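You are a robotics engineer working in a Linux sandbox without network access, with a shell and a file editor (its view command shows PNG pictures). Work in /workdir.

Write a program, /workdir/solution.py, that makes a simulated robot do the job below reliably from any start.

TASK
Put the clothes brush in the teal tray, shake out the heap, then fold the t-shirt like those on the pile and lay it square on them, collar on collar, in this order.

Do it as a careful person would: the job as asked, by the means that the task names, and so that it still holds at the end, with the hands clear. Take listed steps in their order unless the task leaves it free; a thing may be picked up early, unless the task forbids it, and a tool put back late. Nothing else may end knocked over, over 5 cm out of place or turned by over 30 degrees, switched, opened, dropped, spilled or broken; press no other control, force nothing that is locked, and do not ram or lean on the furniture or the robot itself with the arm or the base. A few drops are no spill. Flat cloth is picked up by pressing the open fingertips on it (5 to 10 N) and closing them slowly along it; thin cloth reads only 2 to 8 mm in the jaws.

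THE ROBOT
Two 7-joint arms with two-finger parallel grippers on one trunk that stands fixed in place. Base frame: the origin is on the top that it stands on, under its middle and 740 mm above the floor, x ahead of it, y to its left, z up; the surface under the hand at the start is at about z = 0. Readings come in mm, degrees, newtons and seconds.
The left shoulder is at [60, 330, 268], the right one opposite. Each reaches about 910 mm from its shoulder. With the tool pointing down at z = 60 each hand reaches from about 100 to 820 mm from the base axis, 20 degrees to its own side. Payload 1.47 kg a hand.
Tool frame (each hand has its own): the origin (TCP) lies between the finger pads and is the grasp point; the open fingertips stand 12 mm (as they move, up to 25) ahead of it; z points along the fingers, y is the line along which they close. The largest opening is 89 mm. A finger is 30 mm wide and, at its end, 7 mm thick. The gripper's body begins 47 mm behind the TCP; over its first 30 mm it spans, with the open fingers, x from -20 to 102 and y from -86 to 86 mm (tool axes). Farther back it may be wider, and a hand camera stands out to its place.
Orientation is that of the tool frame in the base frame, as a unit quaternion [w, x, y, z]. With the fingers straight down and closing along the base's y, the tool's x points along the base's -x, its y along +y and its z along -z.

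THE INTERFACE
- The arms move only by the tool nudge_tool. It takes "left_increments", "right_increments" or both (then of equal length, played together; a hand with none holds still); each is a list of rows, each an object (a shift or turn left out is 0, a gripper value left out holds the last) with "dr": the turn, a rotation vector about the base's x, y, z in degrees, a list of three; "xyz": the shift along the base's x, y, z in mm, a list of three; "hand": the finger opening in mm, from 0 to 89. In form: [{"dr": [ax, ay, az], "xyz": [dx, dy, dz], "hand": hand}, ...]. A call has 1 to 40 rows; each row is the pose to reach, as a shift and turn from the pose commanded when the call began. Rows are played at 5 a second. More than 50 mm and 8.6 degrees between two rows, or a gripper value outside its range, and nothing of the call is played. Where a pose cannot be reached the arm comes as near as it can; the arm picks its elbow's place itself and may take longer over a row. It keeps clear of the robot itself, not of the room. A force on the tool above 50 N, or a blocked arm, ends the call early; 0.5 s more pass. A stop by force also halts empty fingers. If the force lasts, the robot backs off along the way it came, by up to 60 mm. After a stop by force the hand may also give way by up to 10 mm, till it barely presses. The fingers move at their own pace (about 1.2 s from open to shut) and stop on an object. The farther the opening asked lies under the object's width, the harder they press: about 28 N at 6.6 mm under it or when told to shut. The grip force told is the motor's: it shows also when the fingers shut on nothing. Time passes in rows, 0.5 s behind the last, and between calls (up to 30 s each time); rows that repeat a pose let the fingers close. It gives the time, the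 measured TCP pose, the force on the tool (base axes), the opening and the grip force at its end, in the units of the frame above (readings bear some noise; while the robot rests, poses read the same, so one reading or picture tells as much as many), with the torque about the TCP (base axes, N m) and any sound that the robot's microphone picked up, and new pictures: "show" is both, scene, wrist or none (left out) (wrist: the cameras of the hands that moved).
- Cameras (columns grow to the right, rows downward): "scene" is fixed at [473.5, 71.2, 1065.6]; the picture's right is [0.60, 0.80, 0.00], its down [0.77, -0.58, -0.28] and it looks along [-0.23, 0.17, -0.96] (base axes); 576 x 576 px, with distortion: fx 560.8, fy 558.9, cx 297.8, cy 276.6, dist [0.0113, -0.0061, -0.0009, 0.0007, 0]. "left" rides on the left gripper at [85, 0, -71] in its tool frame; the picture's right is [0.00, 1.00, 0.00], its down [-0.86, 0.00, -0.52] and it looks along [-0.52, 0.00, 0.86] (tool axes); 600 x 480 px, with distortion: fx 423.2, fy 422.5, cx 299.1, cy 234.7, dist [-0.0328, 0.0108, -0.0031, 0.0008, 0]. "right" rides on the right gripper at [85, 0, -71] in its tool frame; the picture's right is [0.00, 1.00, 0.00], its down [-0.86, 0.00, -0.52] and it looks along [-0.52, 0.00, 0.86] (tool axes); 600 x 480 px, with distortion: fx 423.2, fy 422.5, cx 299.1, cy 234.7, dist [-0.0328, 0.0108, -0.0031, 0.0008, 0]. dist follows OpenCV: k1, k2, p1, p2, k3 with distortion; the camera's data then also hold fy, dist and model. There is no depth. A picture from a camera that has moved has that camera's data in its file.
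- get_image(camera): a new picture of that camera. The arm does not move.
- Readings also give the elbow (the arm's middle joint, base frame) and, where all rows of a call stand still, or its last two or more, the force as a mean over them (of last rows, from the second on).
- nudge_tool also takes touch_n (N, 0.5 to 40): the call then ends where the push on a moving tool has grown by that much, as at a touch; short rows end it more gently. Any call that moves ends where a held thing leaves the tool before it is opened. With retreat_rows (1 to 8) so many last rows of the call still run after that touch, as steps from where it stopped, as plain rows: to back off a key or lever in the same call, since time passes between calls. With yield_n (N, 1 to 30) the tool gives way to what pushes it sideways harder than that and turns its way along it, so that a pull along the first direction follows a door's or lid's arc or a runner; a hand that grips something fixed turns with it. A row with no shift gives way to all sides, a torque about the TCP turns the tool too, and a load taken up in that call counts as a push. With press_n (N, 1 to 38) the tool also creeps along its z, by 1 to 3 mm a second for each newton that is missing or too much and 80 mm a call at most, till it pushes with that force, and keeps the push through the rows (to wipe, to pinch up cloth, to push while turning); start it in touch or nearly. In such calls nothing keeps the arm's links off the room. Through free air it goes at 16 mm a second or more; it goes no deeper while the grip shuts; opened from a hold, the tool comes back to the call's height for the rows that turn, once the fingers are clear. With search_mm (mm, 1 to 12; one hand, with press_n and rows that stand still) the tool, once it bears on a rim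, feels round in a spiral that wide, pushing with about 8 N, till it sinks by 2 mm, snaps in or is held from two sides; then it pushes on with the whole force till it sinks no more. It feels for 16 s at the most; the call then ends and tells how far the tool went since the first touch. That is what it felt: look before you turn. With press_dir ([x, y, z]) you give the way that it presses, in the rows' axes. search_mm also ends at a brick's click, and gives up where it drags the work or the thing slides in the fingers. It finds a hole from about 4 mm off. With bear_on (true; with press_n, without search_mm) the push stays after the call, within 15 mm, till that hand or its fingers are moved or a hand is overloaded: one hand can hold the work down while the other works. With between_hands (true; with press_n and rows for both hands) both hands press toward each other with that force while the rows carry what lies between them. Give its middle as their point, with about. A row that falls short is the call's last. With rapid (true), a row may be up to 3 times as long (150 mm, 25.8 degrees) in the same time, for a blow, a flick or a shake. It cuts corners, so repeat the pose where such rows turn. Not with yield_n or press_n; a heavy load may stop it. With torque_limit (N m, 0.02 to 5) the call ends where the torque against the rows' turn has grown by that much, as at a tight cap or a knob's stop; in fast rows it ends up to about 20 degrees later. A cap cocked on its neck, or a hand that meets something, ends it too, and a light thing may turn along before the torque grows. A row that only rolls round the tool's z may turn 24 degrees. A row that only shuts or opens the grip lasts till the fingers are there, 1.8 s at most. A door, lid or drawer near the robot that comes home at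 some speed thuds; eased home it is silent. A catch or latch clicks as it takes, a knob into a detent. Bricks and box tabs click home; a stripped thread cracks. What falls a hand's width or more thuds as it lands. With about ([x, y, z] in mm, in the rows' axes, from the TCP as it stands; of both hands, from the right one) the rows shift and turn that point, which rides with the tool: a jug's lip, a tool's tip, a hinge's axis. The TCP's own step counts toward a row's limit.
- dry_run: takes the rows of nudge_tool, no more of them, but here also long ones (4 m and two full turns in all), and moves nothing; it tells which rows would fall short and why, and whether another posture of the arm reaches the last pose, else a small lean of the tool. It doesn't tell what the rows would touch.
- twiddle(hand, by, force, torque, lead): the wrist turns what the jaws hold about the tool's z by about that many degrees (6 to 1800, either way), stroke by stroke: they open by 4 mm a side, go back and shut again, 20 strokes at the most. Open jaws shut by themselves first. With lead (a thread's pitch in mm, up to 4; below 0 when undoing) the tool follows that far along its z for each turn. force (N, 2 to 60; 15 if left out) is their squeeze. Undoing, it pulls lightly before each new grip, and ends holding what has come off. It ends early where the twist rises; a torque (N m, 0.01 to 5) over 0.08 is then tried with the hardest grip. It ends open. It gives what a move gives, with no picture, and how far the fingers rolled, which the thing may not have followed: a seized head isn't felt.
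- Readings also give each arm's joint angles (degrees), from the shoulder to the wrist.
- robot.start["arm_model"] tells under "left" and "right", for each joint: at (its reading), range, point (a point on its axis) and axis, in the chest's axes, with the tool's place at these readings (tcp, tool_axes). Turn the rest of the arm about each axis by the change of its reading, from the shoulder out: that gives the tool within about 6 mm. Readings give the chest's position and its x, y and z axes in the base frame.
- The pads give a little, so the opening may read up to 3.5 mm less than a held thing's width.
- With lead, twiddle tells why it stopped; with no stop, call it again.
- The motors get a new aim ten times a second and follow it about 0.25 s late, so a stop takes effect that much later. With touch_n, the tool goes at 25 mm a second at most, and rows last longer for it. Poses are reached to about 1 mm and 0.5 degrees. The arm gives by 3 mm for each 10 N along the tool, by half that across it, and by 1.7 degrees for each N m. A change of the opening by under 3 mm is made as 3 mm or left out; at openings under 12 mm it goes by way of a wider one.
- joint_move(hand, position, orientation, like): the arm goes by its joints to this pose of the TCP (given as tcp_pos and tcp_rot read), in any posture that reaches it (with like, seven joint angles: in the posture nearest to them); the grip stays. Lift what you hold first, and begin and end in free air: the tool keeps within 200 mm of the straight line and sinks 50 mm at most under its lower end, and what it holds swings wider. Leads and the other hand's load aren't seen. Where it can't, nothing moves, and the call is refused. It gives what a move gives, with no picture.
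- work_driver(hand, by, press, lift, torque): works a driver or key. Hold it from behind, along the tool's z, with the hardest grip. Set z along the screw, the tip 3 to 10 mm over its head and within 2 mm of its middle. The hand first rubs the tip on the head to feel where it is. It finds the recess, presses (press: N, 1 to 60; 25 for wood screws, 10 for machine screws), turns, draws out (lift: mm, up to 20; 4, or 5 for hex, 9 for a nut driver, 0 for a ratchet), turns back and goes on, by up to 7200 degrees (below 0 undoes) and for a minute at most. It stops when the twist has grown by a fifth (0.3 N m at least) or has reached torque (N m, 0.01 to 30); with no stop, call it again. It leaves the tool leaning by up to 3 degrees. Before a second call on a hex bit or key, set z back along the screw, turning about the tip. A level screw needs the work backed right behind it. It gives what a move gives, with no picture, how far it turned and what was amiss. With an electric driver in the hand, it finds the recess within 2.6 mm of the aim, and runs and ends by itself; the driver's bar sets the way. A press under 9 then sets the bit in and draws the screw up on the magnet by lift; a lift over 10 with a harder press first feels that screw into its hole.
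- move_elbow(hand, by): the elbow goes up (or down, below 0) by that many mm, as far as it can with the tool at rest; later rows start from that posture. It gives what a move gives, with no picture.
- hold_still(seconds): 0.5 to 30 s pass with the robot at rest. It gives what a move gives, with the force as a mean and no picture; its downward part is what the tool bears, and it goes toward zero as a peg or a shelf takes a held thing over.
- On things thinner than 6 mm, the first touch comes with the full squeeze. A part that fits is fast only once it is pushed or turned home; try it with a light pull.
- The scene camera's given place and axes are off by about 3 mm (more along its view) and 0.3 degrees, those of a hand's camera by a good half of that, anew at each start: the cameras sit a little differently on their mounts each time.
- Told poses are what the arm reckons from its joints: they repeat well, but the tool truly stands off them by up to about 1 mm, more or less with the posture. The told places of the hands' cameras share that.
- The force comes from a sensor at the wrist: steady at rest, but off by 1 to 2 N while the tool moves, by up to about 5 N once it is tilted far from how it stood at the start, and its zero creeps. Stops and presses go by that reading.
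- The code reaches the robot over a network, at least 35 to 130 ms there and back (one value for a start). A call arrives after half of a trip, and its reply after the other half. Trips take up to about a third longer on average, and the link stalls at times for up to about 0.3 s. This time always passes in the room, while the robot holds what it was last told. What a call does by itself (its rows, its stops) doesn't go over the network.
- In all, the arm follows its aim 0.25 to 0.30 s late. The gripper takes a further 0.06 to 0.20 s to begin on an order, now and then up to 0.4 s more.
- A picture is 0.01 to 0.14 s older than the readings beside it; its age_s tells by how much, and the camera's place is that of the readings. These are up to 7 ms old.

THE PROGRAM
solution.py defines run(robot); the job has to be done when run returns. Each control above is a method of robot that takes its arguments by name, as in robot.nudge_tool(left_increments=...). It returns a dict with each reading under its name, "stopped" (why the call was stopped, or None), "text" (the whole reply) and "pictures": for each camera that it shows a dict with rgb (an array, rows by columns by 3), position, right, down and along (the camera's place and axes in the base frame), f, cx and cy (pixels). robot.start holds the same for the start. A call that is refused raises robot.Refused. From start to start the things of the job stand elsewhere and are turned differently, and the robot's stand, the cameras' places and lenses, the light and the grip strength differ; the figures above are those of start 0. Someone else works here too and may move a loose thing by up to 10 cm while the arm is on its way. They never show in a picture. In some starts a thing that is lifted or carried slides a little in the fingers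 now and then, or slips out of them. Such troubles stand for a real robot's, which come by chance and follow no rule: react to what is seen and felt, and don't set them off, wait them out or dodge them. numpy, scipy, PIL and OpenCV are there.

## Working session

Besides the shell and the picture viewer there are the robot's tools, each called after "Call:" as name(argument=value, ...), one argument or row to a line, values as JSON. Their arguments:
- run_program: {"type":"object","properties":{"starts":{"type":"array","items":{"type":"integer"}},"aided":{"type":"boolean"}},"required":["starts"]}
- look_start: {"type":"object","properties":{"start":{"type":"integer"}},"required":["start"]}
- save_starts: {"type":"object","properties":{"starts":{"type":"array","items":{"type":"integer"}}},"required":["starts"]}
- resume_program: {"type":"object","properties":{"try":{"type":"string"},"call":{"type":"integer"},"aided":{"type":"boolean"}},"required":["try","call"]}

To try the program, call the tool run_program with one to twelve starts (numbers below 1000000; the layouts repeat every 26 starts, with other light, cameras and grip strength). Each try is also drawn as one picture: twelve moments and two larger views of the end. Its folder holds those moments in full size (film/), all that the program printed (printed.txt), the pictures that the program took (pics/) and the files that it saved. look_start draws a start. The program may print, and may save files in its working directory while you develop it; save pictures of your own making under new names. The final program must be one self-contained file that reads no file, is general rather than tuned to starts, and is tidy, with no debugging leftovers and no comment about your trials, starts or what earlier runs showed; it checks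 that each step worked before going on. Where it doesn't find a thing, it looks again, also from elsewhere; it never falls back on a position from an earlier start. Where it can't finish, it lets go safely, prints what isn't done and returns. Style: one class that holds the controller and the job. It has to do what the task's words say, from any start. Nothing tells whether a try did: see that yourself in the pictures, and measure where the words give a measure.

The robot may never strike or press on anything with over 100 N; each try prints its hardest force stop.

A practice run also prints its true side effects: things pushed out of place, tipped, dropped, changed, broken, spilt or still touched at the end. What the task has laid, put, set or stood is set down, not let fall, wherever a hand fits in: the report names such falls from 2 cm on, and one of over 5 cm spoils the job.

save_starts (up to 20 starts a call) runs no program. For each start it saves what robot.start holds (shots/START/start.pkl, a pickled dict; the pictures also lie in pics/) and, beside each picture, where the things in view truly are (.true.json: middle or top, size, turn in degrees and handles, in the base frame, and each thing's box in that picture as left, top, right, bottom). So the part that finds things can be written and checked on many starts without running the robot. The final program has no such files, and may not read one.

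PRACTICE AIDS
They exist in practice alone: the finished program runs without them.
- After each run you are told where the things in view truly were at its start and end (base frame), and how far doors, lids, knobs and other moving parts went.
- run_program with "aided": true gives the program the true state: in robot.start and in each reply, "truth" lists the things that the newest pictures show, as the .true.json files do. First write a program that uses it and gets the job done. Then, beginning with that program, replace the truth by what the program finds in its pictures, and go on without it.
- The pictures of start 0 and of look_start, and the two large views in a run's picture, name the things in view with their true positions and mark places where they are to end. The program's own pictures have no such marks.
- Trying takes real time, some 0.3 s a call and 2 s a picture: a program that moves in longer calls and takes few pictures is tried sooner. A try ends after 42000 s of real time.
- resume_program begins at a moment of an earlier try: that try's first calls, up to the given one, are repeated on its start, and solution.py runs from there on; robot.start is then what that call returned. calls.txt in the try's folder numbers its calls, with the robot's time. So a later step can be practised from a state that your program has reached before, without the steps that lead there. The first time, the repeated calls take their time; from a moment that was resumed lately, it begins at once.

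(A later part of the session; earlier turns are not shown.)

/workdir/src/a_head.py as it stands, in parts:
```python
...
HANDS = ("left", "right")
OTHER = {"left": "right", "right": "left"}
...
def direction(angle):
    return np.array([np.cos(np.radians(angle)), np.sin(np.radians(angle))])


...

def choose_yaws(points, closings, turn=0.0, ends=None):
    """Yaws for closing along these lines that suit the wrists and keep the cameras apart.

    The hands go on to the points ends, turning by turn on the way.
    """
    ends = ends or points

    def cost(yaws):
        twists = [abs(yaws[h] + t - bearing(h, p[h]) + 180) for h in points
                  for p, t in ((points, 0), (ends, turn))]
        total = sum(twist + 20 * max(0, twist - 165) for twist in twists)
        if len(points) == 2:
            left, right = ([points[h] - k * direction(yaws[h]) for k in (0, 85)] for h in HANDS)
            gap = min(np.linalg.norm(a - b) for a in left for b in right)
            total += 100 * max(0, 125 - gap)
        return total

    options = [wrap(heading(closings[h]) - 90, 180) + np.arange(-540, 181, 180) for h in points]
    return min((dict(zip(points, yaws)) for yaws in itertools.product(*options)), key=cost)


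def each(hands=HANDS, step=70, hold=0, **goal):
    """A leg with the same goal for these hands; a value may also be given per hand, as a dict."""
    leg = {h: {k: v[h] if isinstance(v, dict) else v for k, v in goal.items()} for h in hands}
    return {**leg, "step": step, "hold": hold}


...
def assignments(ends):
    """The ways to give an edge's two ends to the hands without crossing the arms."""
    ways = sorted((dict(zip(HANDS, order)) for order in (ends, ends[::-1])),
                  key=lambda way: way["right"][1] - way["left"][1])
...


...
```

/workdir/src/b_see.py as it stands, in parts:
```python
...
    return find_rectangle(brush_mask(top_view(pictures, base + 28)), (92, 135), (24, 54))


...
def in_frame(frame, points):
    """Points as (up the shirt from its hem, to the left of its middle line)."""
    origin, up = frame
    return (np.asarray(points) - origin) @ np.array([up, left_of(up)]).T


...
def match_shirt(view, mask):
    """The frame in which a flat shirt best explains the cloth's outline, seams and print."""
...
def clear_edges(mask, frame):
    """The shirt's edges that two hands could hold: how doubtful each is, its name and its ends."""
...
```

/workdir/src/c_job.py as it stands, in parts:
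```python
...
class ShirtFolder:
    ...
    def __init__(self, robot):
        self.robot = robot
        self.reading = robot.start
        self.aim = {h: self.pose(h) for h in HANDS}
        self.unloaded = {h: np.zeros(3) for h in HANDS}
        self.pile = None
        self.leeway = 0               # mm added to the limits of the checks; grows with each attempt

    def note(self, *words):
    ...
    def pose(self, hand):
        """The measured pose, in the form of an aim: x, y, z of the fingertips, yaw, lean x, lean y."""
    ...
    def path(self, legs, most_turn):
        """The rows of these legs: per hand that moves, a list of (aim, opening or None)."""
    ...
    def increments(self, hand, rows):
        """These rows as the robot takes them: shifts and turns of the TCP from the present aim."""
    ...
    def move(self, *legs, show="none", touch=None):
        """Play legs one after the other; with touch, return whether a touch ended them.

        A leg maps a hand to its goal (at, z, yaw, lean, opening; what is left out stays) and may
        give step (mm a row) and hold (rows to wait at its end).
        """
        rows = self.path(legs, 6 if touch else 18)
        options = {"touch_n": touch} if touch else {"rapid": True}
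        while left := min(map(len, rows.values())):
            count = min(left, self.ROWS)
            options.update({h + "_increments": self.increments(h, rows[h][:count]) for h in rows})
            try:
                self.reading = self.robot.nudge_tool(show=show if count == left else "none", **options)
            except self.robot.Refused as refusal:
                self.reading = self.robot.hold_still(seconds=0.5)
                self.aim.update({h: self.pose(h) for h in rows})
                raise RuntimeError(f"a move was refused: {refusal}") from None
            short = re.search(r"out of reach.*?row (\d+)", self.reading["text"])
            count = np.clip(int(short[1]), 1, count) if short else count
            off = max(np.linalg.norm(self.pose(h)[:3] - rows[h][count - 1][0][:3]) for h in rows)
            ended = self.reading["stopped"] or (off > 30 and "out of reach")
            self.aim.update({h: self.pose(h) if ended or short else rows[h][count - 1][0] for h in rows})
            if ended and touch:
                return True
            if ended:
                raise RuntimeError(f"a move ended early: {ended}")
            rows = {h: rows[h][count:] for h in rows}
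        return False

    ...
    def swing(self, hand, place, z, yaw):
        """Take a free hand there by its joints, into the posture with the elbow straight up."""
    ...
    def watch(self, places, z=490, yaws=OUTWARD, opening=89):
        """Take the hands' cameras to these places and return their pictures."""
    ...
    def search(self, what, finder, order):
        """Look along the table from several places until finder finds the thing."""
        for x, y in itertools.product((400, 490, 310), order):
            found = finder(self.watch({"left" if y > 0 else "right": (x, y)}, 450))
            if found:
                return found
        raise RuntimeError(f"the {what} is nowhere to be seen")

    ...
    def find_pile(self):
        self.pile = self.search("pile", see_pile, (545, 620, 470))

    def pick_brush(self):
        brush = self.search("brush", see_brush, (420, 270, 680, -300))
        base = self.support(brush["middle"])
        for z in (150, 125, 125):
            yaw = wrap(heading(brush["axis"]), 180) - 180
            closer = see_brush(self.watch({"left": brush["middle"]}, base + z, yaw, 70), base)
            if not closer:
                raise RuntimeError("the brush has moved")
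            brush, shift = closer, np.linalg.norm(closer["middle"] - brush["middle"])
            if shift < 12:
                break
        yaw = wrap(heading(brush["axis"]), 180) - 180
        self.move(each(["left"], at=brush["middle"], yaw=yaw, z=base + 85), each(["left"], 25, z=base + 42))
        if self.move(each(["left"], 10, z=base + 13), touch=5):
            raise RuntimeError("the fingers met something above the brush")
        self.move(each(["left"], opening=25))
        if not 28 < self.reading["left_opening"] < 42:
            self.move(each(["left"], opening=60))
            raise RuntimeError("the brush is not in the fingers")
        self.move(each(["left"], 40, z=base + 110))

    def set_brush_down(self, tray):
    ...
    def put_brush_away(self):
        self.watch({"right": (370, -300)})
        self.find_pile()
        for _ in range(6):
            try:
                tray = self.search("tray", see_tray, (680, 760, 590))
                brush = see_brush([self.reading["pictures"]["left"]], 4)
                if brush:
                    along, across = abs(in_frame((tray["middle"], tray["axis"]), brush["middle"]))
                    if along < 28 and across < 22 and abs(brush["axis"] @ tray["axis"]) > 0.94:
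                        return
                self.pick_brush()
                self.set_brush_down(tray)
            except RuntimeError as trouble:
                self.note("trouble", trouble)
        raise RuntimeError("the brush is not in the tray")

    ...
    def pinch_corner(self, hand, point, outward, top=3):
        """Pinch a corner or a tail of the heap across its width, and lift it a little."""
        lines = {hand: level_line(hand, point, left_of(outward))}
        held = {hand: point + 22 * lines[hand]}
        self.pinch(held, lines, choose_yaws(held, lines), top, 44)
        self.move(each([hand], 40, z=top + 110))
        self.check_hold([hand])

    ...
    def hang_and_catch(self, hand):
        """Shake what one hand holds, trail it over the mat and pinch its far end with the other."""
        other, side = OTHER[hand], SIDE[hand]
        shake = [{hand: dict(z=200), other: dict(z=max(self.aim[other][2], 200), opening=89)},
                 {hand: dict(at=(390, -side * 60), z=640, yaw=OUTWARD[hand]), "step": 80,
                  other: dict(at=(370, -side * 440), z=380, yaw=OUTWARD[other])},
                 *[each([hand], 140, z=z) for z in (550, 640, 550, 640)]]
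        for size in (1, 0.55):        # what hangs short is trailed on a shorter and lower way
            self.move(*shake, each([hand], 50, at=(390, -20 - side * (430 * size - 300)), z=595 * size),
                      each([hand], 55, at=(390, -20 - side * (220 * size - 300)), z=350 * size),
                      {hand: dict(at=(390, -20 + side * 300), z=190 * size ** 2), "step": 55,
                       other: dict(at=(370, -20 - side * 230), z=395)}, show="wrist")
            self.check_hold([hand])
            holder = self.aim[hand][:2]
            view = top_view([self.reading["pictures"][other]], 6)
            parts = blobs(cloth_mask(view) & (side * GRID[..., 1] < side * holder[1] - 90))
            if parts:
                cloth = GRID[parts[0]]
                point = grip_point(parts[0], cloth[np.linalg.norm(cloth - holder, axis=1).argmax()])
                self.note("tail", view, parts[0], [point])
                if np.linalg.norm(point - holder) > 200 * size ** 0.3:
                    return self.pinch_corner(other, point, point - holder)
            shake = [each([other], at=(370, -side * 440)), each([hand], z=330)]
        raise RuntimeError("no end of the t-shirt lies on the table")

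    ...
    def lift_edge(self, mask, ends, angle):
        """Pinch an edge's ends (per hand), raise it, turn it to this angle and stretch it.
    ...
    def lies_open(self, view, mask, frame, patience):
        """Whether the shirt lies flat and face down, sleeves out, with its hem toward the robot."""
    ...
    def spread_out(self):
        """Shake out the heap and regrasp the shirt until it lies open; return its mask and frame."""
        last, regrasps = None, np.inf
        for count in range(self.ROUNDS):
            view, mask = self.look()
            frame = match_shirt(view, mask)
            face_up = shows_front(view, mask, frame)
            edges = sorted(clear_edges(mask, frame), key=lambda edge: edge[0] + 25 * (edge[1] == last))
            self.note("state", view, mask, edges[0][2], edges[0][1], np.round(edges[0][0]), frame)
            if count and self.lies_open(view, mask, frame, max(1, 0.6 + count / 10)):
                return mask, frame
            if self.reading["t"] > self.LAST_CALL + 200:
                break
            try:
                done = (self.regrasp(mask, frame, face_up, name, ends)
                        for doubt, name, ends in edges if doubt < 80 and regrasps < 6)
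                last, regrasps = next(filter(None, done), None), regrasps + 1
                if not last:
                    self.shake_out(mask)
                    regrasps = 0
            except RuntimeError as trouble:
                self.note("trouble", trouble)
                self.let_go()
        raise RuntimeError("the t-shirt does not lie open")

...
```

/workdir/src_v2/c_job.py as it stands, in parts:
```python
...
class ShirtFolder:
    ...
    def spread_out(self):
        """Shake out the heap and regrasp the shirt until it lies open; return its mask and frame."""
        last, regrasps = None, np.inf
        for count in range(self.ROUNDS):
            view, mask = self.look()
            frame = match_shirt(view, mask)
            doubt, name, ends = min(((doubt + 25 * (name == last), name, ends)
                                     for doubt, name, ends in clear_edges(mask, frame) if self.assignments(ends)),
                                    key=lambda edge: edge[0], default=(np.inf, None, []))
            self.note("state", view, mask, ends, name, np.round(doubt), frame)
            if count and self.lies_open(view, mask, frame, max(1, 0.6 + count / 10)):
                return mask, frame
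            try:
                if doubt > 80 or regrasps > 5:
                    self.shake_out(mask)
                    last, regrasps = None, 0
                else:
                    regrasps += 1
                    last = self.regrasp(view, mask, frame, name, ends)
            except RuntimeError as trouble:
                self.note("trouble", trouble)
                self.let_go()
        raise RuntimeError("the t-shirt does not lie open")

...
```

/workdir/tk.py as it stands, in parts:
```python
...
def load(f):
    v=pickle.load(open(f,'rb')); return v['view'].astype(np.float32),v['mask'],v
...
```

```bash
        lines = {h: inward for h in held}
        self.pinch(held, lines, choose_yaws(held, lines), **pinch)
        self.move(*[each(held, 45, at={h: held[h] + inward * ways[h] / 2 * (1 - np.cos(angle)) for h in held},
                         z={h: landings[h] + 0.38 * ways[h] * np.sin(angle) for h in held})
                    for angle in np.radians((35, 70, 105, 140, 165, 180))])
        self.note("landed")
        self.release(inward, held, 38, rise)

    def fold_in(self, mask, frame, side, tips, landings):
        """Fold the cloth at these points of its edge (per hand) in to the pile's width."""
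        inward = -side * left_of(frame[1])
        held = {h: grip_point(mask, tip) + 14 * inward for h, tip in tips.items()}
        for hand in held:
            while np.linalg.norm(held[hand] - SHOULDER[OTHER[hand]][:2]) < 203:   # clear of the other arm's foot
                held[hand] = held[hand] + 3 * frame[1]
        ways = {h: max(2 * side * in_frame(frame, held[h])[1] - self.pile["width"] - 16, 20) for h in held}
        self.turn_over(held, inward, ways, landings, 2)

    def fold_sides(self, mask, frame):
        """Fold both sides in, sleeves and all; return the mask of the strip."""
        for hand, landing in zip(HANDS, (10, 17)):
            side, other = SIDE[hand], OTHER[hand]
            tips = {hand: outermost(mask, frame, side, 300, 440),
                    other: from_frame(frame, *HEM_CORNER * (1, side) + (-8, side * 8))}
            self.fold_in(mask, frame, side, tips, {hand: landing, other: 9})
            view, mask = self.look()
            self.note("side", view, mask, [], frame)
        for hand in HANDS * 2:
            tip = outermost(mask, frame, SIDE[hand], 0, 500)
            if abs(in_frame(frame, tip)[1]) > self.pile["width"] / 2 + 24:
                self.fold_in(mask, frame, SIDE[hand], {hand: tip}, {hand: 14})
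                view, mask = self.look()
                self.note("tucked", view, mask, [], frame)
        self.check_sides(mask, frame)
        return mask

    def check_sides(self, mask, frame):
        """The upper half, which will show, must have the pile's width, with the collar in the middle."""
        sides = profile(in_frame(frame, GRID[mask]), 0, range(280, 430, 20)) * (-1, 1)
        error = abs(sides - self.pile["width"] / 2 - 3).max()
        self.note("sides", error)
        if not error < 20 + self.leeway:
            raise RuntimeError("the t-shirt's sides are not folded straight")

    def fold_in_half(self, mask, frame):
        """Lay the hem on the shoulders."""
        cloth = in_frame(frame, GRID[mask])
        right, left = np.nanmedian(profile(cloth, 0, (20, 30, 40)), 0)
        middle, half = (left + right) / 2, max((left - right) / 2 - 22, 72)
        stations = {h: middle + SIDE[h] * half for h in HANDS}
        hem = np.nanmedian(profile(cloth, 1, range(-70, 71, 14))[:, 0])
        edges = {h: profile(cloth, 1, [stations[h]], 12)[0, 0] for h in HANDS}
        if not all(abs(edge) < 50 for edge in edges.values()):
            raise RuntimeError("the hem is not where it was laid")
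        grips = {h: max(edges[h], hem) + 26 for h in HANDS}
        self.turn_over({h: from_frame(frame, grips[h], stations[h]) for h in HANDS}, frame[1],
                       {h: self.HEM_TO + (edges[h] + hem) / 2 - 2 * grips[h] for h in HANDS},
                       {h: 19 for h in HANDS}, 4, top=6, opening=44)

    # ------------------------------------------------------------ stacking

    def plan_grips(self, frame):
        """Check the folded shirt; return the places by its fold where the hands are to hold it."""
        view, mask = self.look()
        self.note("packet", view, mask, [], frame)
        self.check_sides(mask, frame)
        cloth = in_frame(frame, GRID[mask])
        right, left = np.median(profile(cloth, 0, range(280, 430, 15)), 0)
        middle, half = (left + right) / 2, max((left - right) / 2 - 22, 76)
        stations = middle + np.array([half, -half])
        folds = profile(cloth, 1, stations, 10)[:, 0]
        self.note("plan", folds, stations, cloth[:, 0].max())
        if not (abs(folds - 248).max() < 22 + self.leeway and abs(folds[0] - folds[1]) < 24 + self.leeway):
            raise RuntimeError("the t-shirt is not folded in half squarely")
        return {h: np.array([fold + 32, station]) for h, fold, station in zip(HANDS, folds, stations)}

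    def scoop(self, held, up, yaws, opening=46):
        """Rest one fingertip of each hand on the folded shirt and bring the other up to it from below."""
        def leg(gap, step, rise=0, **more):
            slope = min(np.degrees(np.arcsin(9.5 / (gap + 7))), 14)
            run, fall = direction(slope)
            z = max(8, (gap + 7) * fall - 1.5) - gap / 2 * fall - (gap - 18) ** 2 / 440
            return each(step=step, at={h: held[h] - up * gap / 2 * run for h in HANDS}, z=z + rise, yaw=yaws,
                        lean=slope * up * (1 - rise / 120), **more)

        self.move(leg(opening, 100, 120, opening=opening), leg(opening, 40, 30), leg(opening, 15, 3), leg(opening, 15))
        self.note("pressed")
        self.move(*[leg(gap, 15, opening=gap) for gap in range(opening - 6, 11, -6)], leg(7, 15, opening=0, hold=2))
        self.note("scooped")
        self.check_hold()

    def stack(self, frame):
        """Lift the folded shirt by its fold and lay it face up on the pile, collar end first."""
        grips = self.plan_grips(frame)
        self.find_pile()
        up, axis = frame[1], self.pile["axis"]
        depths = {h: COLLAR - grips[h][0] for h in HANDS}
        centre = np.mean([*grips.values()], 0)
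        start = self.pile["middle"] - axis * (COLLAR - centre[0] + 42) / 2

        def over_mat(level, height):
            return each(step=40, at={h: from_frame(frame, COLLAR - level * depths[h], grips[h][1]) for h in HANDS},
                        z={h: 12 + height * depths[h] for h in HANDS}, lean=11 * level * up)

        def over_pile(level, height, step, ahead=0, above=0, hold=0):
            places = {h: from_frame((start, axis), level * depths[h] + ahead, grips[h][1] - centre[1]) for h in HANDS}
            return each(step=step, hold=hold, at=places, z={h: PILE_TOP + height * depths[h] + above for h in HANDS},
                        yaw={h: yaws[h] + turn for h in HANDS})

        held, turn = {h: from_frame(frame, *grips[h]) for h in HANDS}, wrap(heading(axis) - heading(up))
        yaws = choose_yaws(held, {h: up for h in HANDS}, turn, pair(start, heading(left_of(axis)), 160))
        self.scoop(held, up, yaws)
        self.move(over_mat(0.94, 0.2), over_mat(0.6, 0.68), over_mat(0.15, 0.95), over_mat(0.05, 1.3))
        self.check_hold()
        self.note("lifted")
        self.move(over_pile(0, 1, 40, -22, 40, 3))
        self.note("above")
        self.put_down(over_pile, axis)

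    def put_down(self, over_pile, axis):
        self.move(over_pile(0, 1, 20, -22, -12), over_pile(0.5, 0.58, 30), over_pile(0.82, 0.22, 30),
                  over_pile(1, 0, 15, -8, 15))
        self.note("down")
        self.check_hold()
        self.move(each(step=7, hold=1, at={h: self.aim[h][:2] + 18 * axis for h in HANDS}, opening=40))
        self.smooth(axis * self.DRAG)

    def smooth(self, shift):
        """Press on the top half of the shirt on the pile and draw it along, which takes up its slack."""
        heights = self.feel_down(HANDS, self.PRESS, PILE_TOP + 3)
        self.move(each(z=heights), each(step=9, at={h: self.aim[h][:2] + shift for h in HANDS}),
                  each(step=35, z=PILE_TOP + 80))

    def check_stack(self):
        """The shirt must lie smooth and square on the pile, with its print on the pile's print."""
        self.watch({"right": (370, -100)}, 350)
        view = top_view(self.watch({"left": (self.pile["middle"][0], 545)}, 450), PILE_TOP + 16)
        mask = blobs(morph(cloth_mask(view), cv2.MORPH_OPEN, 8))[0]
        spill = (abs(in_frame(self.pile["frame"], GRID[mask])) - (self.pile["length"] / 2, self.pile["width"] / 2)).max(0)
        shift = in_frame((self.pile["print"], self.pile["axis"]), print_middle(view, mask))
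        self.note("final", view, mask, [], self.pile["frame"], spill, shift)
        self.shift = shift
        if not (spill.max() < 24 + self.leeway and abs(shift).max() < 25 + self.leeway):
            raise RuntimeError("the t-shirt does not lie square on the pile")

    def take_back(self):
        """Bring the shirt back from the pile to the mat, unless a part of it lies there."""
        try:
            self.look()
        except RuntimeError:
            self.stand_aside(["right"])
            self.pinch_corner("left", from_frame(self.pile["frame"], -40, -30), self.pile["axis"], PILE_TOP + 16)
            self.let_go()

    def fold_and_stack(self):
        for attempt in range(self.ATTEMPTS):
            try:
                if attempt:
                    self.take_back()
                mask, frame = self.spread_out()
                self.leeway = 3 * attempt + 100 * (attempt == self.ATTEMPTS - 1 or self.reading["t"] > self.LAST_CALL)
                self.fold_in_half(self.fold_sides(mask, frame), frame)
                self.stack(frame)
                self.leeway = 3 * attempt
                return self.check_stack()
            except RuntimeError as trouble:
                self.note("trouble", trouble)
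                if attempt == self.ATTEMPTS - 1 or self.reading["t"] > self.LAST_CALL:
                    raise
                self.let_go()

    def run(self):
        try:
            self.put_brush_away()
            self.fold_and_stack()
        except RuntimeError as trouble:
            self.let_go()
            print("Not done:", trouble)


def run(robot):
    ShirtFolder(robot).run()
E
python3 - <<'E'
p='/workdir/src/a_head.py'; s=open(p).read()
s=s.replace('''
TIP = 24.5                          # the fingertips stand this far ahead of the TCP
''','''OUTWARD = {"left": -90, "right": -270}                  # yaws that put each camera on its own side
ASIDE = {"left": (370, 420), "right": (370, -420)}      # where a hand waits

TIP = 24.5                          # the fingertips stand this far ahead of the TCP
PILE_TOP = 50
''')
s=s.replace("SHIRT_AREA =","COLLAR_LINE, COLLAR = np.array([SHOULDER_END, (465, 80)]), 476\nSHIRT_AREA =")
s=s.replace('''def airing_place(''','''def assignments(ends):
    """The ways to give an edge's two ends to the hands without crossing the arms."""
    ways = sorted((dict(zip(HANDS, order)) for order in (ends, ends[::-1])),
                  key=lambda way: way["right"][1] - way["left"][1])
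    return [way for way in ways if abs(wrap(heading(way["left"] - way["right"]) - 90)) < 112
            and all(140 < np.linalg.norm(way[h] - SHOULDER[h][:2]) < 790 for h in HANDS)]


def airing_place(''')
open(p,'w').write(s)
p='/workdir/src/b_see.py'; s=open(p).read()
s=s.replace('''def outline(mask):''','''def see_brush(pictures, base=0):
    return find_rectangle(brush_mask(top_view(pictures, base + 28)), (92, 135), (24, 54))


def see_tray(pictures):
    return find_rectangle(tray_mask(top_view(pictures, 18)), (148, 180), (64, 92))


def print_middle(view, mask):
    """The middle of the picture printed on this cloth; NaN if none shows."""
    parts = blobs(print_mask(view) & mask)
    return GRID[parts[0]].mean(0) if parts and parts[0].sum() > 300 else np.full(2, np.nan)


def see_pile(pictures):
    """The pile's rectangle, with its axis pointing from the collar to the fold, and its print's place."""
    mask = morph(cloth_mask(top_view(pictures, PILE_TOP - 8)) & (GRID[..., 1] > 230), cv2.MORPH_OPEN, 30)
    pile = find_rectangle(mask, (205, 290), (185, 260))
    if pile:
        if abs(pile["axis"][1]) > abs(pile["axis"][0]):
            pile.update(axis=left_of(pile["axis"]), length=pile["width"], width=pile["length"])
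        pile["axis"] = pile["axis"] * np.sign(pile["axis"][0])
        pile.update(frame=(pile["middle"], pile["axis"]), print=print_middle(top_view(pictures, PILE_TOP), mask))
    return pile


def outline(mask):''')
s=s.replace('''def table_edge(view):''','''def outermost(mask, frame, side, low, high):
    """The point of the cloth that lies farthest to one side, between two heights of the shirt."""
    cloth = in_frame(frame, GRID[mask])
    return from_frame(frame, *cloth[(side * cloth[:, 1] + 1000 * (cloth[:, 0] > low) * (cloth[:, 0] < high)).argmax()])


def table_edge(view):''')
open(p,'w').write(s)
E
cat mock.py
```

```text
"""kinematic robot + crude single-sheet cloth + drawn pictures (development only)"""
import numpy as np, cv2, json, pickle
from scipy.spatial import Delaunay
from scipy.spatial.transform import Rotation as Rot
from fake import Fake
from tools import project
HALF=[(0,-18),(35,-12),(60,0),(165,-50),(280,-124),(225,-222),(172,-205),(172,-465)]
POLY=np.array(HALF+[(-x,y) for x,y in HALF[::-1][:-1]],np.float32)
def inside(P,m=0): return np.array([cv2.pointPolygonTest(POLY,(float(a),float(b)),True)>m for a,b in P])
b=[]
for p,q in zip(POLY,np.roll(POLY,-1,0)):
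    n=max(1,round(np.linalg.norm(q-p)/22)); b+=[p+(q-p)*i/n for i in range(n)]
g=np.array([(x+(11 if j%2 else 0),y) for j,y in enumerate(np.arange(-465+19,0,19.)) for x in np.arange(-286,290,22.)])
UV=np.vstack([b,g[inside(g,10)]]); D=Delaunay(UV); TRI=D.simplices[inside(UV[D.simplices].mean(1),1)]
ED=np.unique(np.sort(np.vstack([TRI[:,[0,1]],TRI[:,[1,2]],TRI[:,[0,2]]]),1),axis=0); L0=np.linalg.norm(UV[ED[:,0]]-UV[ED[:,1]],axis=1)
groups=[];left=list(range(len(ED)))
while left:
    used=set();grp=[];rest=[]
    for e in left:
        if ED[e,0] in used or ED[e,1] in used: rest.append(e)
        else: grp.append(e); used|=set(ED[e])
    groups.append((ED[grp,0],ED[grp,1],L0[grp])); left=rest
dd=np.linalg.norm(UV[:,None]-UV[None],axis=2); BI,BJ=np.where(np.triu((dd>34)&(dd<48))); BL=dd[BI,BJ]
from scipy.sparse.csgraph import shortest_path
vis=np.where(dd<70,dd,0); GEO=shortest_path(vis)
F=np.stack(np.meshgrid(np.arange(-280,280,1.3),np.arange(-465,0,1.3)),-1).reshape(-1,2); F=F[inside(F)]; si=D.find_simplex(F); F=F[si>=0]; si=si[si>=0]
BC=np.einsum('nij,nj->ni',D.transform[si,:2],F-D.transform[si,2]); BC=np.c_[BC,1-BC.sum(1)]; FV=D.simplices[si]
COL=np.tile([150.,85,48],(len(F),1)); COL[abs(F[:,1]+449)<2]*=0.85
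PR=(np.hypot(F[:,0],F[:,1]+215)<35)|((abs(F[:,0])<6)&(F[:,1]>-200)&(F[:,1]<-120)); COL[abs(np.hypot(F[:,0],F[:,1]-5)-65)<3]*=0.7
e1=UV[FV[:,1]]-UV[FV[:,0]]; e2=UV[FV[:,2]]-UV[FV[:,0]]; SG=np.sign(e1[:,0]*e2[:,1]-e1[:,1]*e2[:,0])
def box(c,yaw,w,l,z):
    R=Rot.from_euler('z',yaw,degrees=True).as_matrix(); return np.array([[a*w/2,b*l/2,0] for a,b in ((1,1),(1,-1),(-1,-1),(-1,1))])@R.T+[c[0],c[1],z]
class Mock(Fake):
    def __init__(s,n,seed=0,flat=None):
        super().__init__(n); s.T={t['name']:dict(t) for t in s.start['truth'] if 'centre' in t}; del s.start['truth']; rng=s.rng=np.random.default_rng(seed)
        s.T.setdefault('teal tray',dict(centre=[420,640,10],yaw=80)); s.T.setdefault('clothes brush',dict(centre=[480,260,10],yaw=80)); s.T.setdefault('folded orange t-shirt',dict(centre=[400,450,10],yaw=92))
        P=np.c_[UV+[0,232],np.zeros(len(UV))]
        if flat is None:
            P=Rot.random(random_state=seed).apply(P); P[:,2]-=P[:,2].min()-5; P[:,:2]*=0.45; P+=[430,10,0]
        else: P=np.c_[P[:,1]+362,P[:,0],P[:,2]]; s.T['clothes brush']=dict(s.T['teal tray'])
        s.P=P; s.V=np.zeros_like(P); s.air=np.zeros(len(P)); s.held={}; s.og={h:89. for h in s.arm}; s.brush=False; s.clock=0; s.sleep=0; s.film=[]
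        for i in range(12): s.step(.2)
    def tip(s,h): p,R=s.now[h]; return p+24.5*R[:,2]
    def floor(s,P):
        t=s.T['folded orange t-shirt']; on=(abs(P[:,0]-t['centre'][0])<135)&(abs(P[:,1]-t['centre'][1])<115)&(P[:,2]>30)
        return np.where(on,50,np.where((P[:,0]<602)&(P[:,2]>-15),0,-700))
    def step(s,dt):
        s.clock+=dt
        for h in s.arm:
            t=s.tip(h); was=s.og[h]; s.og[h]+=np.clip(s.o[h]-s.og[h],-74*dt,74*dt); b=s.T['clothes brush']
            if h=='left' and s.og[h]<34 and np.linalg.norm(t[:2]-b['centre'][:2])<15 and t[2]<30: s.brush=True
            if h=='left' and s.og[h]>36: s.brush=False
            if h=='left' and s.brush: b['centre']=[t[0],t[1],t[2]]; y=s.now[h][1][:,1]; b['yaw']=np.degrees(np.arctan2(y[1],y[0]))
            if s.og[h]<1 and was>=1:
                i=np.flatnonzero((np.linalg.norm(s.P[:,:2]-t[:2],axis=1)<19)&(abs(s.P[:,2]-t[2])<25))
                if len(i): s.held[h]=[i,t.copy(),(s.P[i]-t)*[1,1,0]]
            if s.og[h]>10: s.held.pop(h,None)
        if not s.held and s.sleep>6: return
        s.sleep=0 if s.held else s.sleep+1; n=int(dt/.008); P=s.P; w=np.ones(len(P))
        for h,(i,_,_) in s.held.items(): w[i]=0
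        for k in range(n):
            O=P.copy(); s.V[:,2]-=9810*.008; P+=s.V*.008*.95; fl=s.floor(O)
            for h,(i,t0,off) in s.held.items():
                P[i]=t0+(s.tip(h)-t0)*(k+1)/n+off; off*=0.97
                d=P-P[i[0]]; r=np.linalg.norm(d,axis=1); lim=GEO[i].max(0)*1.03+12; far=(r>lim)&(w>0); P[far]-=d[far]*(1-lim[far]/r[far])[:,None]
            d=P[BJ]-P[BI]; l=np.linalg.norm(d,axis=1)+1e-6; c=d*(0.006*np.minimum(l-BL,0)/l)[:,None]
            for a in range(3): P[:,a]+=w*(np.bincount(BI,c[:,a],len(P))-np.bincount(BJ,c[:,a],len(P)))
            for it in range(2):
                for a,b,l0 in groups:
                    d=P[b]-P[a]; l=np.sqrt((d*d).sum(1))+1e-6; c=d*((l-l0)/l/np.maximum(w[a]+w[b],1e-6))[:,None]; P[a]+=c*w[a,None]; P[b]-=c*w[b,None]
                pen=np.maximum(fl-P[:,2],0)*w; P[:,2]+=pen; m=P[:,:2]-O[:,:2]; P[:,:2]-=m*np.minimum(1,0.9*pen/(np.linalg.norm(m,axis=1)+1e-9))[:,None]
                out=(P[:,2]<-15)&(P[:,0]<603); P[out,0]=603
            s.V=(P-O)/.008; up=P[:,2]>np.maximum(fl,0)+9; s.air[up]=s.clock+k*.008
        for h in s.held: s.held[h][1]=s.tip(h)
    def picture(s,c):
        pic=dict(s.start['pictures'][c])
        if c!='scene':
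            p,R=s.now[c]; pic.update(position=(p+R@[85,0,-71]).tolist(),right=R[:,1].tolist(),down=(R@[-.8566,0,-.516]).tolist(),along=(R@[-.516,0,.8566]).tolist())
        H,W=pic['rgb'].shape[:2]; u,v=np.meshgrid(np.arange(W),np.arange(H)); ray=np.array(pic['along'])+((u-pic['cx'])/pic['f'])[...,None]*pic['right']+((v-pic['cy'])/pic['fy'])[...,None]*pic['down']; pic['dist']=[0]*5
        o=np.array(pic['position'])
        def hit(z): return o[:2]+ray[...,:2]*((z-o[2])/np.minimum(ray[...,2:],-1e-3))
        G=hit(0); im=np.where((G[...,0]<602)[...,None],[96.,100,95],[70.,52,44]); im[(abs(G[...,0]-390)<180)&(abs(G[...,1]-35)<200)]=(35,60,45)
        for n,w,l,z,col in (('teal tray',75,160,18,(25,70,76)),('folded orange t-shirt',215,244,45,(140,85,48)),('clothes brush',34,110,28,(125,105,75))):
            t=s.T[n]; d=hit(z+(s.tip('left')[2]-13 if n[0]=='c' and s.brush else 0))-t['centre'][:2]; a=np.radians(t['yaw']); im[(abs(d@[np.cos(a),np.sin(a)])<w/2)&(abs(d@[-np.sin(a),np.cos(a)])<l/2)]=col
        X=(s.P[FV]*BC[...,None]).sum(1); N=np.cross(s.P[FV[:,1]]-s.P[FV[:,0]],s.P[FV[:,2]]-s.P[FV[:,0]])*SG[:,None]; front=((o-X)*N).sum(1)>0
        col=np.where((PR&front)[:,None],[58.,42,50],COL)*(0.75+0.25*abs(N[:,2:])/(np.linalg.norm(N,axis=1)[:,None]+1e-9))*np.where(front,1,.93)[:,None]
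        order=np.argsort(np.maximum(X[:,2]-9,0)+(s.air[FV]*BC).sum(1)*1e-2); order=order[(X[order,2]>-15)|(X[order,0]>604)]; X[:,2]+=3; uv=project(pic,X[order]); ok=(uv[:,0]>1)&(uv[:,0]<W-2)&(uv[:,1]>1)&(uv[:,1]<H-2); uv=uv[ok].astype(int); col=col[order][ok]
        off=np.array([(0,0),(0,1),(1,0),(1,1)]); U=(uv[:,None]+off).reshape(-1,2); im[U[:,1],U[:,0]]=np.repeat(col,4,0)
        pic['rgb']=im.astype(np.uint8); return pic
    def reply(s,cams=()):
        r=super().reply(cams); pull=0
        if len(s.held)==2:
            d=s.tip('left')-s.tip('right'); pull=max(0,np.linalg.norm(d)-GEO[np.ix_(s.held['left'][0],s.held['right'][0])].min()+5)*0.1*d/np.linalg.norm(d)
        for h in s.arm:
            t=s.tip(h); n=(np.linalg.norm(s.P[:,:2]-t[:2],axis=1)<30).sum(); th=min(12,1+n*.45)
            r[h+'_force']=(np.array([0,0,3.3*max(0,th-t[2]-1)*(t[2]<15 and t[1]<230)])+pull*(-1 if h=='left' else 1)).tolist(); r[h+'_opening']=4. if h in s.held else 34. if h=='left' and s.brush else s.og[h]
        return r
```

```bash
cd /workdir && python3 - <<'E'
p='/workdir/src/c_job.py'; s=open(p).read()
def rep(a,b):
    global s
    assert s.count(a)==1,(s.count(a),a); s=s.replace(a,b)
rep("while left := min(map(len, rows.values())):","while left := min(map(len, rows.values()), default=0):")
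rep("shake = [each([other], at=(370, -side * 440)), each([hand], z=330)]","shake = [each([hand], z=330)]")
rep("self.pinch(held, lines, choose_yaws(held, lines), top, 44)","self.pinch(held, lines, choose_yaws(held, lines, beside=self.aim[OTHER[hand]][:2]), top, 44)")
rep('''                tray = self.search("tray", see_tray, (680, 760, 590))
                brush = see_brush([self.reading["pictures"]["left"]], 4)
                if brush:
                    along, across = abs(in_frame((tray["middle"], tray["axis"]), brush["middle"]))
                    if along < 28 and across < 22 and abs(brush["axis"] @ tray["axis"]) > 0.94:
                        return
                self.pick_brush()
                self.set_brush_down(tray)
''','''                if not (tray and self.holds_brush()):
                    tray = self.search("tray", see_tray, (680, 760, 590))
                    if lies_in(see_brush([self.reading["pictures"]["left"]], 4), tray):
                        return
                    self.pick_brush()
                self.set_brush_down(tray)
''')
rep('''        self.find_pile()
        for _ in range(6):
''','''        self.find_pile()
        tray = None
        for _ in range(6):
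''')
rep('''if not 28 < self.reading["left_opening"] < 42:''','''if not self.holds_brush():''')
rep('''    def pick_brush(self):''','''    def holds_brush(self):
        return 28 < self.reading["left_opening"] < 42

    def pick_brush(self):''')
rep('''        self.pile = None
''','''        self.pile = None
        self.shaken = False
''')
rep("last, regrasps = None, np.inf","last, regrasps = None, 0")
rep("if count and self.lies_open(","if self.shaken and self.lies_open(")
rep("if doubt < 80 and regrasps < 6)","if self.shaken and doubt < 80 and regrasps < 6)")
rep('''                    regrasps = 0
''','''                    self.shaken, regrasps = True, 0
''')
open(p,'w').write(s)
p='/workdir/src/a_head.py'; s=open(p).read()
rep("def choose_yaws(points, closings, turn=0.0, ends=None):","def choose_yaws(points, closings, turn=0.0, ends=None, beside=None):")
rep("The hands go on to the points ends, turning by turn on the way.","The hands go on to the points ends, turning by turn on the way; beside is where an idle hand is.")
rep('''            total += 100 * max(0, 125 - gap)
''','''            total += 100 * max(0, 125 - gap)
        elif beside is not None:
            total += sum(100 * max(0, 140 - np.linalg.norm(points[h] - 85 * direction(yaws[h]) - beside))
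                         for h in points)
''')
open(p,'w').write(s)
p='/workdir/src/b_see.py'; s=open(p).read()
rep('''def print_middle(''','''def lies_in(brush, tray):
    if not brush:
        return False
    along, across = abs(in_frame((tray["middle"], tray["axis"]), brush["middle"]))
    return along < 28 and across < 22 and abs(brush["axis"] @ tray["axis"]) > 0.94


def print_middle(''')
open(p,'w').write(s)
E
cat > src/x_exp.py <<'E'


import pickle,glob,time,traceback
class Exp(ShirtFolder):
    def pinch(s,*a,**k): raise StopIteration
    def can_reach(s,*legs):
        rows = s.path([{**leg, "step": 150, "hold": 0} for leg in legs], 30); t=time.time()
        reply = s.robot.dry_run(**{h + "_increments": s.increments(h, rows[h][:40]) for h in rows})
        print('   ',{h:np.round(legs[0][h]['at']).tolist()+[round(legs[0][h]['yaw'])] for h in HANDS},len(rows['left']),'%.1fs'%(time.time()-t),reply['text'].replace('\n',' / ')[:330],file=F,flush=True)
        return False
def run(robot):
    global F
    F=open('log.txt','w'); j=Exp(robot)
    def show(w): print(w,j.reading['t'],*[(h,j.reading[h+'_joint angles'],np.round(j.pose(h)).tolist()) for h in HANDS],file=F,flush=True)
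    try:
        P={"left": (370, 260), "right": (370, -300)}
        j.watch(P); show('look')
        for h in HANDS: j.swing(h,P[h],490,OUTWARD[h]); show('swing'); print(j.reading['text'][-300:],file=F)
        j.watch({'left':(300,0),'right':(370,-420)},200); j.watch(P); show('look again')
        r=j.reading; q=r['left_joint angles']
        j.reading=robot.joint_move(hand='left',position=r['left_tcp_pos'],orientation=r['left_tcp_rot'],like=[q[0]-165,-q[1],q[2]+165,*q[3:]]); j.aim['left']=j.pose('left'); show('flipped')
        j.swing('left',P['left'],490,-90); show('back'); j.watch(P); show('look')
        for fn,ends,mask in pickle.load(open('/workdir/tmp/edges.pkl','rb')):
            print(fn,file=F)
            for way in assignments(ends):
                j.lift_edge(mask,way,90)
    except Exception: traceback.print_exc(file=F)
E
cat > t9.py <<'E'
from tv import *
import pickle
out=[]
for fn in sorted(glob.glob('runs/009_start*/v*.pkl'))+sorted(glob.glob('runs/008_start[0169]/v*.pkl'))+sorted(glob.glob('runs/008_start13/v*.pkl')):
    v=pickle.load(open(fn,'rb'))
    if v['what']!='state' or fn.endswith('v01.pkl'): continue
    view,mask=v['view'].astype(np.float32),v['mask']; frame=match_shirt(view,mask); e=min(clear_edges(mask,frame),key=lambda e:e[0])
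    if e[0]<80 and abs(frame[1][0])<0.98: out.append((fn[5:]+' '+e[1],e[2],mask))
pickle.dump(out,open('tmp/edges.pkl','wb')); print(len(out))
E
python3 t9.py && cat src/a_head.py src/b_see.py src/c_job.py src/x_exp.py > solution.py && python3 -m py_compile solution.py
```

```text
27
```

Call:
run_program(
  starts=[0],
  aided=true,
)

```text
start 0: the program ran to its end; ended at 23 s after 41 calls; force stops 0; side effects: none; picture: runs/010_start0/film.png
truly, at the start (base frame, mm): clothes brush middle [487.0, 251.0, 15.0], turned 73.0 degrees; teal tray top [361.0, 646.0, 4.0], turned 85.0 degrees; orange t-shirt middle [438.0, 11.0, 37.0], its own corners (two of the hem, then the upper outer ends) [[521.0, 2.0, 2.0], [430.0, -15.0, 2.0], [420.0, 113.0, 1.0], [495.0, -63.0, 1.0]], the middle of its top edge [342.0, 75.0, 2.0], 17% lying open; folded orange t-shirt middle [374.0, 460.0, 40.0], turned 91.0 degrees; folded orange t-shirt middle [377.0, 456.0, 19.0], turned 88.0 degrees; shirt board middle [377.0, 458.0, 5.0], turned 90.0 degrees; teal tray middle [361.0, 646.0, 10.0], turned 85.0 degrees; yellow duster middle [118.0, 658.0, 22.0], its own corners [[-4.0, 639.0, 21.0], [58.0, 664.0, 0.0], [226.0, 642.0, 2.0], [251.0, 664.0, 25.0]], 20% lying open
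truly, at the end (base frame, mm): clothes brush middle [487.0, 251.0, 15.0], turned 73.0 degrees; teal tray top [361.0, 646.0, 4.0], turned 85.0 degrees; orange t-shirt middle [438.0, 11.0, 37.0], its own corners (two of the hem, then the upper outer ends) [[521.0, 2.0, 2.0], [430.0, -15.0, 2.0], [420.0, 113.0, 1.0], [495.0, -63.0, 1.0]], the middle of its top edge [342.0, 75.0, 2.0], 17% lying open
```

```bash
cd /workdir; cat runs/010*/log.txt | cut -c1-300 | sed 's/every row is in reach/OK/; s/hand would fall short/SHORT/g; s/the arm would meet the other arm/ARMS/g; s/another posture of the arm reaches the last pose/post/g'
```

```text
look 4.2 ('left', [-26.2, -22.7, 24.9, 87.4, 10.1, 112.9, 91.0], [370.0, 260.0, 490.0, -90.0, 0.0, 0.0]) ('right', [0.8, -20.7, 3.0, 88.7, 1.4, 111.8, 94.1], [370.0, -300.0, 490.0, -270.0, 0.0, 0.0])
swing 5.7 ('left', [9.7, -19.4, 2.0, 87.7, 0.6, 111.7, 101.8], [370.0, 261.0, 490.0, -90.0, 0.0, 0.0]) ('right', [0.8, -20.7, 3.0, 88.7, 1.4, 111.8, 94.1], [370.0, -300.0, 490.0, -270.0, 0.0, 0.0])
ght_force: [-0.1, -0.1, 0.1]
right_torque: [0.02, -0.02, 0.0]
right_opening: 88.7
right_gripper_force: 0.1
right_joint angles: [0.8, -20.7, 3.0, 88.7, 1.4, 111.8, 94.1]
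right_elbow: [5.1, -327.9, 561.1]
chest position: [0.1, 0.2, 267.8]
chest axes: [[1.0, 0.0, 0.0], [0.0, 1.0, 0.0], [0.0, 0.0, 1.0]]
swing 6.6 ('left', [9.5, -19.5, 2.1, 87.7, 0.7, 111.7, 101.8], [370.0, 261.0, 490.0, -90.0, 0.0, 0.0]) ('right', [4.0, -20.6, 0.9, 88.6, 0.5, 111.8, 95.0], [370.0, -300.0, 490.0, -270.0, 0.0, 0.0])
right_force: [-0.2, 0.0, 0.2]
right_torque: [0.0, -0.05, 0.0]
right_opening: 88.7
right_gripper_force: 0.0
right_joint angles: [4.0, -20.6, 0.9, 88.6, 0.5, 111.8, 95.0]
right_elbow: [6.0, -333.0, 560.8]
chest position: [0.1, 0.2, 267.8]
chest axes: [[1.0, 0.0, 0.0], [0.0, 1.0, 0.0], [0.0, 0.0, 1.0]]
look again 10.5 ('left', [8.0, -19.3, 3.2, 87.4, 1.0, 111.9, 101.5], [370.0, 260.0, 490.0, -90.0, -0.0, 0.0]) ('right', [3.6, -20.4, 1.3, 88.4, 0.4, 112.0, 95.0], [370.0, -300.0, 490.0, -270.0, 0.0, -0.0])
flipped 14.6 ('left', [-147.0, 20.0, 166.6, 87.3, -5.1, 112.2, 108.4], [370.0, 260.0, 490.0, -90.0, 0.0, 0.0]) ('right', [3.6, -20.4, 1.3, 88.5, 0.4, 112.0, 95.0], [370.0, -300.0, 490.0, -270.0, -0.0, -0.0])
back 18.6 ('left', [9.5, -19.4, 2.2, 87.6, 0.9, 111.8, 101.9], [370.0, 260.0, 490.0, -90.0, 0.0, -0.0]) ('right', [3.6, -20.4, 1.3, 88.5, 0.4, 112.0, 95.0], [370.0, -300.0, 490.0, -270.0, -0.0, -0.0])
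look 20.0 ('left', [9.4, -19.3, 2.2, 87.5, 0.8, 111.8, 101.8], [370.0, 261.0, 490.0, -90.0, 0.0, 0.0]) ('right', [3.6, -20.3, 1.3, 88.2, 0.4, 112.2, 95.0], [370.0, -300.0, 491.0, -270.0, -0.0, -0.0])
009_start10/v04.pkl shoulders
    {'left': [300.0, 256.0, -222], 'right': [517.0, 58.0, -42]} 16 15.5s left SHORT: row 16 (row 16: the arm would meet the robot's body; short by 20.0 mm and 67.0 degrees; post) / right SHORT: row 7, 8, 9, 10, 11, 12, 13, 1
009_start10/v05.pkl shoulders
    {'left': [537.0, -239.0, -210], 'right': [245.0, -242.0, -180]} 13 4.9s right SHORT: row 13 (row 13: the arm would meet the robot's body; short by 19.0 mm and 56.0 degrees; post)
    {'left': [245.0, -242.0, -180], 'right': [540.0, -240.0, -180]} 13 6.0s left SHORT: row 13 (row 13: the arm would meet the robot's body; short by 26.0 mm and 71.0 degrees; post)
009_start12/v04.pkl shoulders
    {'left': [384.0, 132.0, -110], 'right': [293.0, -122.0, -110]} 14 0.7s OK
009_start15/v04.pkl shoulders
    {'left': [413.0, 122.0, -205], 'right': [161.0, 240.0, -205]} 15 6.5s right SHORT: row 15 (row 15: the arm would meet the robot's body; short by 28.0 mm and 62.0 degrees; post)
009_start16/v04.pkl shoulders
    {'left': [561.0, -35.0, -133], 'right': [364.0, -248.0, -133]} 13 5.9s right SHORT: row 13 (row 13: the arm would meet the robot's body; short by 16.0 mm and 59.0 degrees; post)
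009_start17/v04.pkl shoulders
    {'left': [213.0, 275.0, -212], 'right': [463.0, 118.0, -32]} 16 19.2s left SHORT: row 15, 16 (row 15: ARMS; short by 100.0 mm and 13.0 degrees; post) / right SHORT: row 7, 8, 9, 10, 11, 12, 13
009_start18/v04.pkl shoulders
    {'left': [558.0, 7.0, -128], 'right': [387.0, -214.0, -128]} 13 0.6s OK
009_start20/v04.pkl shoulders
    {'left': [491.0, -6.0, -312], 'right': [285.0, -231.0, -132]} 16 16.4s left SHORT: row 7, 8, 9, 10, 11, 12, 13, 14, 15, 16 (row 7: joint 7 at its end (1 is at the shoulder); short by 12.0 mm and 69.0 degrees; post) / right hand would fa
009_start20/v05.pkl side
    {'left': [164.0, -211.0, -175], 'right': [505.0, -179.0, -175]} 13 3.7s left SHORT: row 13 (row 13: the arm would meet the robot's body; short by 26.0 mm and 64.0 degrees; post)
009_start20/v06.pkl hem
    {'left': [510.0, -209.0, -359], 'right': [203.0, -217.0, -170]} 17 13.0s left SHORT: row 7, 8, 9, 10, 11, 12, 13, 14, 15, 16, 17 (row 7: joint 7 at its end (1 is at the shoulder); short by 15.0 mm and 74.0 degrees; post) / right hand wo
    {'left': [202.0, -217.0, -179], 'right': [510.0, -209.0, -179]} 13 4.1s left SHORT: row 13 (row 13: the arm would meet the robot's body; short by 26.0 mm and 69.0 degrees; post)
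009_start24/v04.pkl shoulders
    {'left': [553.0, -3.0, -131], 'right': [362.0, -224.0, -131]} 13 0.4s OK
009_start25/v04.pkl shoulders
    {'left': [555.0, 8.0, -130], 'right': [369.0, -218.0, -130]} 13 3.7s right SHORT: row 13 (row 13: the arm would meet the robot's body; short by 16.0 mm and 59.0 degrees; post)
009_start8/v07.pkl hem
    {'left': [457.0, -1.0, -309], 'right': [265.0, -242.0, -129]} 16 12.7s left SHORT: row 7, 8, 9, 10, 11, 12, 13, 14, 15, 16 (row 7: joint 7 at its end (1 is at the shoulder); short by 12.0 mm and 71.0 degrees; post) / right hand would fa
009_start8/v08.pkl hem
    {'left': [544.0, 197.0, -179], 'right': [224.0, 189.0, -179]} 13 0.7s OK
    {'left': [224.0, 189.0, -179], 'right': [544.0, 197.0, -179]} 13 3.4s left SHORT: row 13 (row 13: the arm would meet the robot's body; short by 22.0 mm and 63.0 degrees; post)
008_start0/v04.pkl shoulders
    {'left': [262.0, 236.0, -220], 'right': [460.0, 68.0, -220]} 13 3.9s left SHORT: row 13 (row 13: the arm would meet the robot's body; short by 22.0 mm and 71.0 degrees; post)
008_start0/v05.pkl shoulders
    {'left': [321.0, 167.0, -193], 'right': [583.0, 109.0, -193]} 12 4.2s left SHORT: row 12 (row 12: joint 7 at its end (1 is at the shoulder); short by 21.0 mm and 71.0 degrees; post)
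    {'left': [583.0, 109.0, -193], 'right': [321.0, 167.0, -193]} 13 0.5s OK
008_start0/v06.pkl hem
    {'left': [588.0, 95.0, -274], 'right': [566.0, -213.0, -94]} 15 3.4s left SHORT: row 7, 8, 9, 10, 11, 12, 13, 14, 15 (row 7: joint 7 at its end (1 is at the shoulder); short by 15.0 mm and 73.0 degrees; post)
008_start0/v07.pkl shoulders
    {'left': [467.0, 232.0, -259], 'right': [521.0, -60.0, -79]} 15 17.3s left SHORT: row 15 (row 15: joint 7 at its end (1 is at the shoulder); short by 18.0 mm and 69.0 degrees; post) / right SHORT: row 7, 8, 9, 10, 11, 12
008_start1/v04.pkl hem
    {'left': [505.0, -98.0, -333], 'right': [233.0, -237.0, -153]} 17 4.0s left SHORT: row 7, 8, 9, 10, 11, 12, 13, 14, 15, 16, 17 (row 7: joint 7 at its end (1 is at the shoulder); short by 14.0 mm and 81.0 degrees; post)
008_start1/v05.pkl hem
    {'left': [230.0, 208.0, -181], 'right': [543.0, 202.0, -181]} 13 4.3s left SHORT: row 13 (row 13: the arm would meet the robot's body; short by 22.0 mm and 64.0 degrees; post)
    {'left': [543.0, 202.0, -181], 'right': [230.0, 208.0, -181]} 13 5.1s right SHORT: row 13 (row 13: the arm would meet the robot's body; short by 22.0 mm and 59.0 degrees; post)
008_start6/v04.pkl shoulders
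    {'left': [368.0, 216.0, -227], 'right': [565.0, 6.0, -227]} 13 3.6s left SHORT: row 13 (row 13: joint 7 at its end (1 is at the shoulder); short by 19.0 mm and 69.0 degrees; post)
008_start6/v05.pkl hem
    {'left': [205.0, -205.0, -197], 'right': [495.0, -293.0, -197]} 13 3.2s left SHORT: row 13 (row 13: joint 7 at its end (1 is at the shoulder); short by 25.0 mm and 70.0 degrees; post)
008_start9/v04.pkl shoulders
    {'left': [554.0, 4.0, -311], 'right': [362.0, -219.0, -131]} 16 2.7s left SHORT: row 7, 8, 9, 10, 11, 12, 13, 14, 15, 16 (row 7: joint 7 at its end (1 is at the shoulder); short by 13.0 mm and 70.0 degrees; post)
008_start9/v05.pkl shoulders
    {'left': [585.0, -101.0, -155], 'right': [345.0, -212.0, -155]} 12 0.7s OK
008_start9/v06.pkl hem
    {'left': [589.0, 98.0, -275], 'right': [565.0, -205.0, -95]} 15 3.1s left SHORT: row 7, 8, 9, 10, 11, 12, 13, 14, 15 (row 7: joint 7 at its end (1 is at the shoulder); short by 14.0 mm and 72.0 degrees; post)
008_start13/v04.pkl shoulders
    {'left': [380.0, 231.0, -233], 'right': [551.0, -0.0, -233]} 13 4.7s left SHORT: row 13 (row 13: joint 7 at its end (1 is at the shoulder); short by 19.0 mm and 69.0 degrees; post)
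008_start13/v05.pkl shoulders
    {'left': [323.0, 191.0, -192], 'right': [583.0, 135.0, -192]} 13 3.4s left SHORT: row 13 (row 13: joint 7 at its end (1 is at the shoulder); short by 21.0 mm and 71.0 degrees; post)
    {'left': [583.0, 135.0, -192], 'right': [323.0, 191.0, -192]} 13 0.7s OK
```

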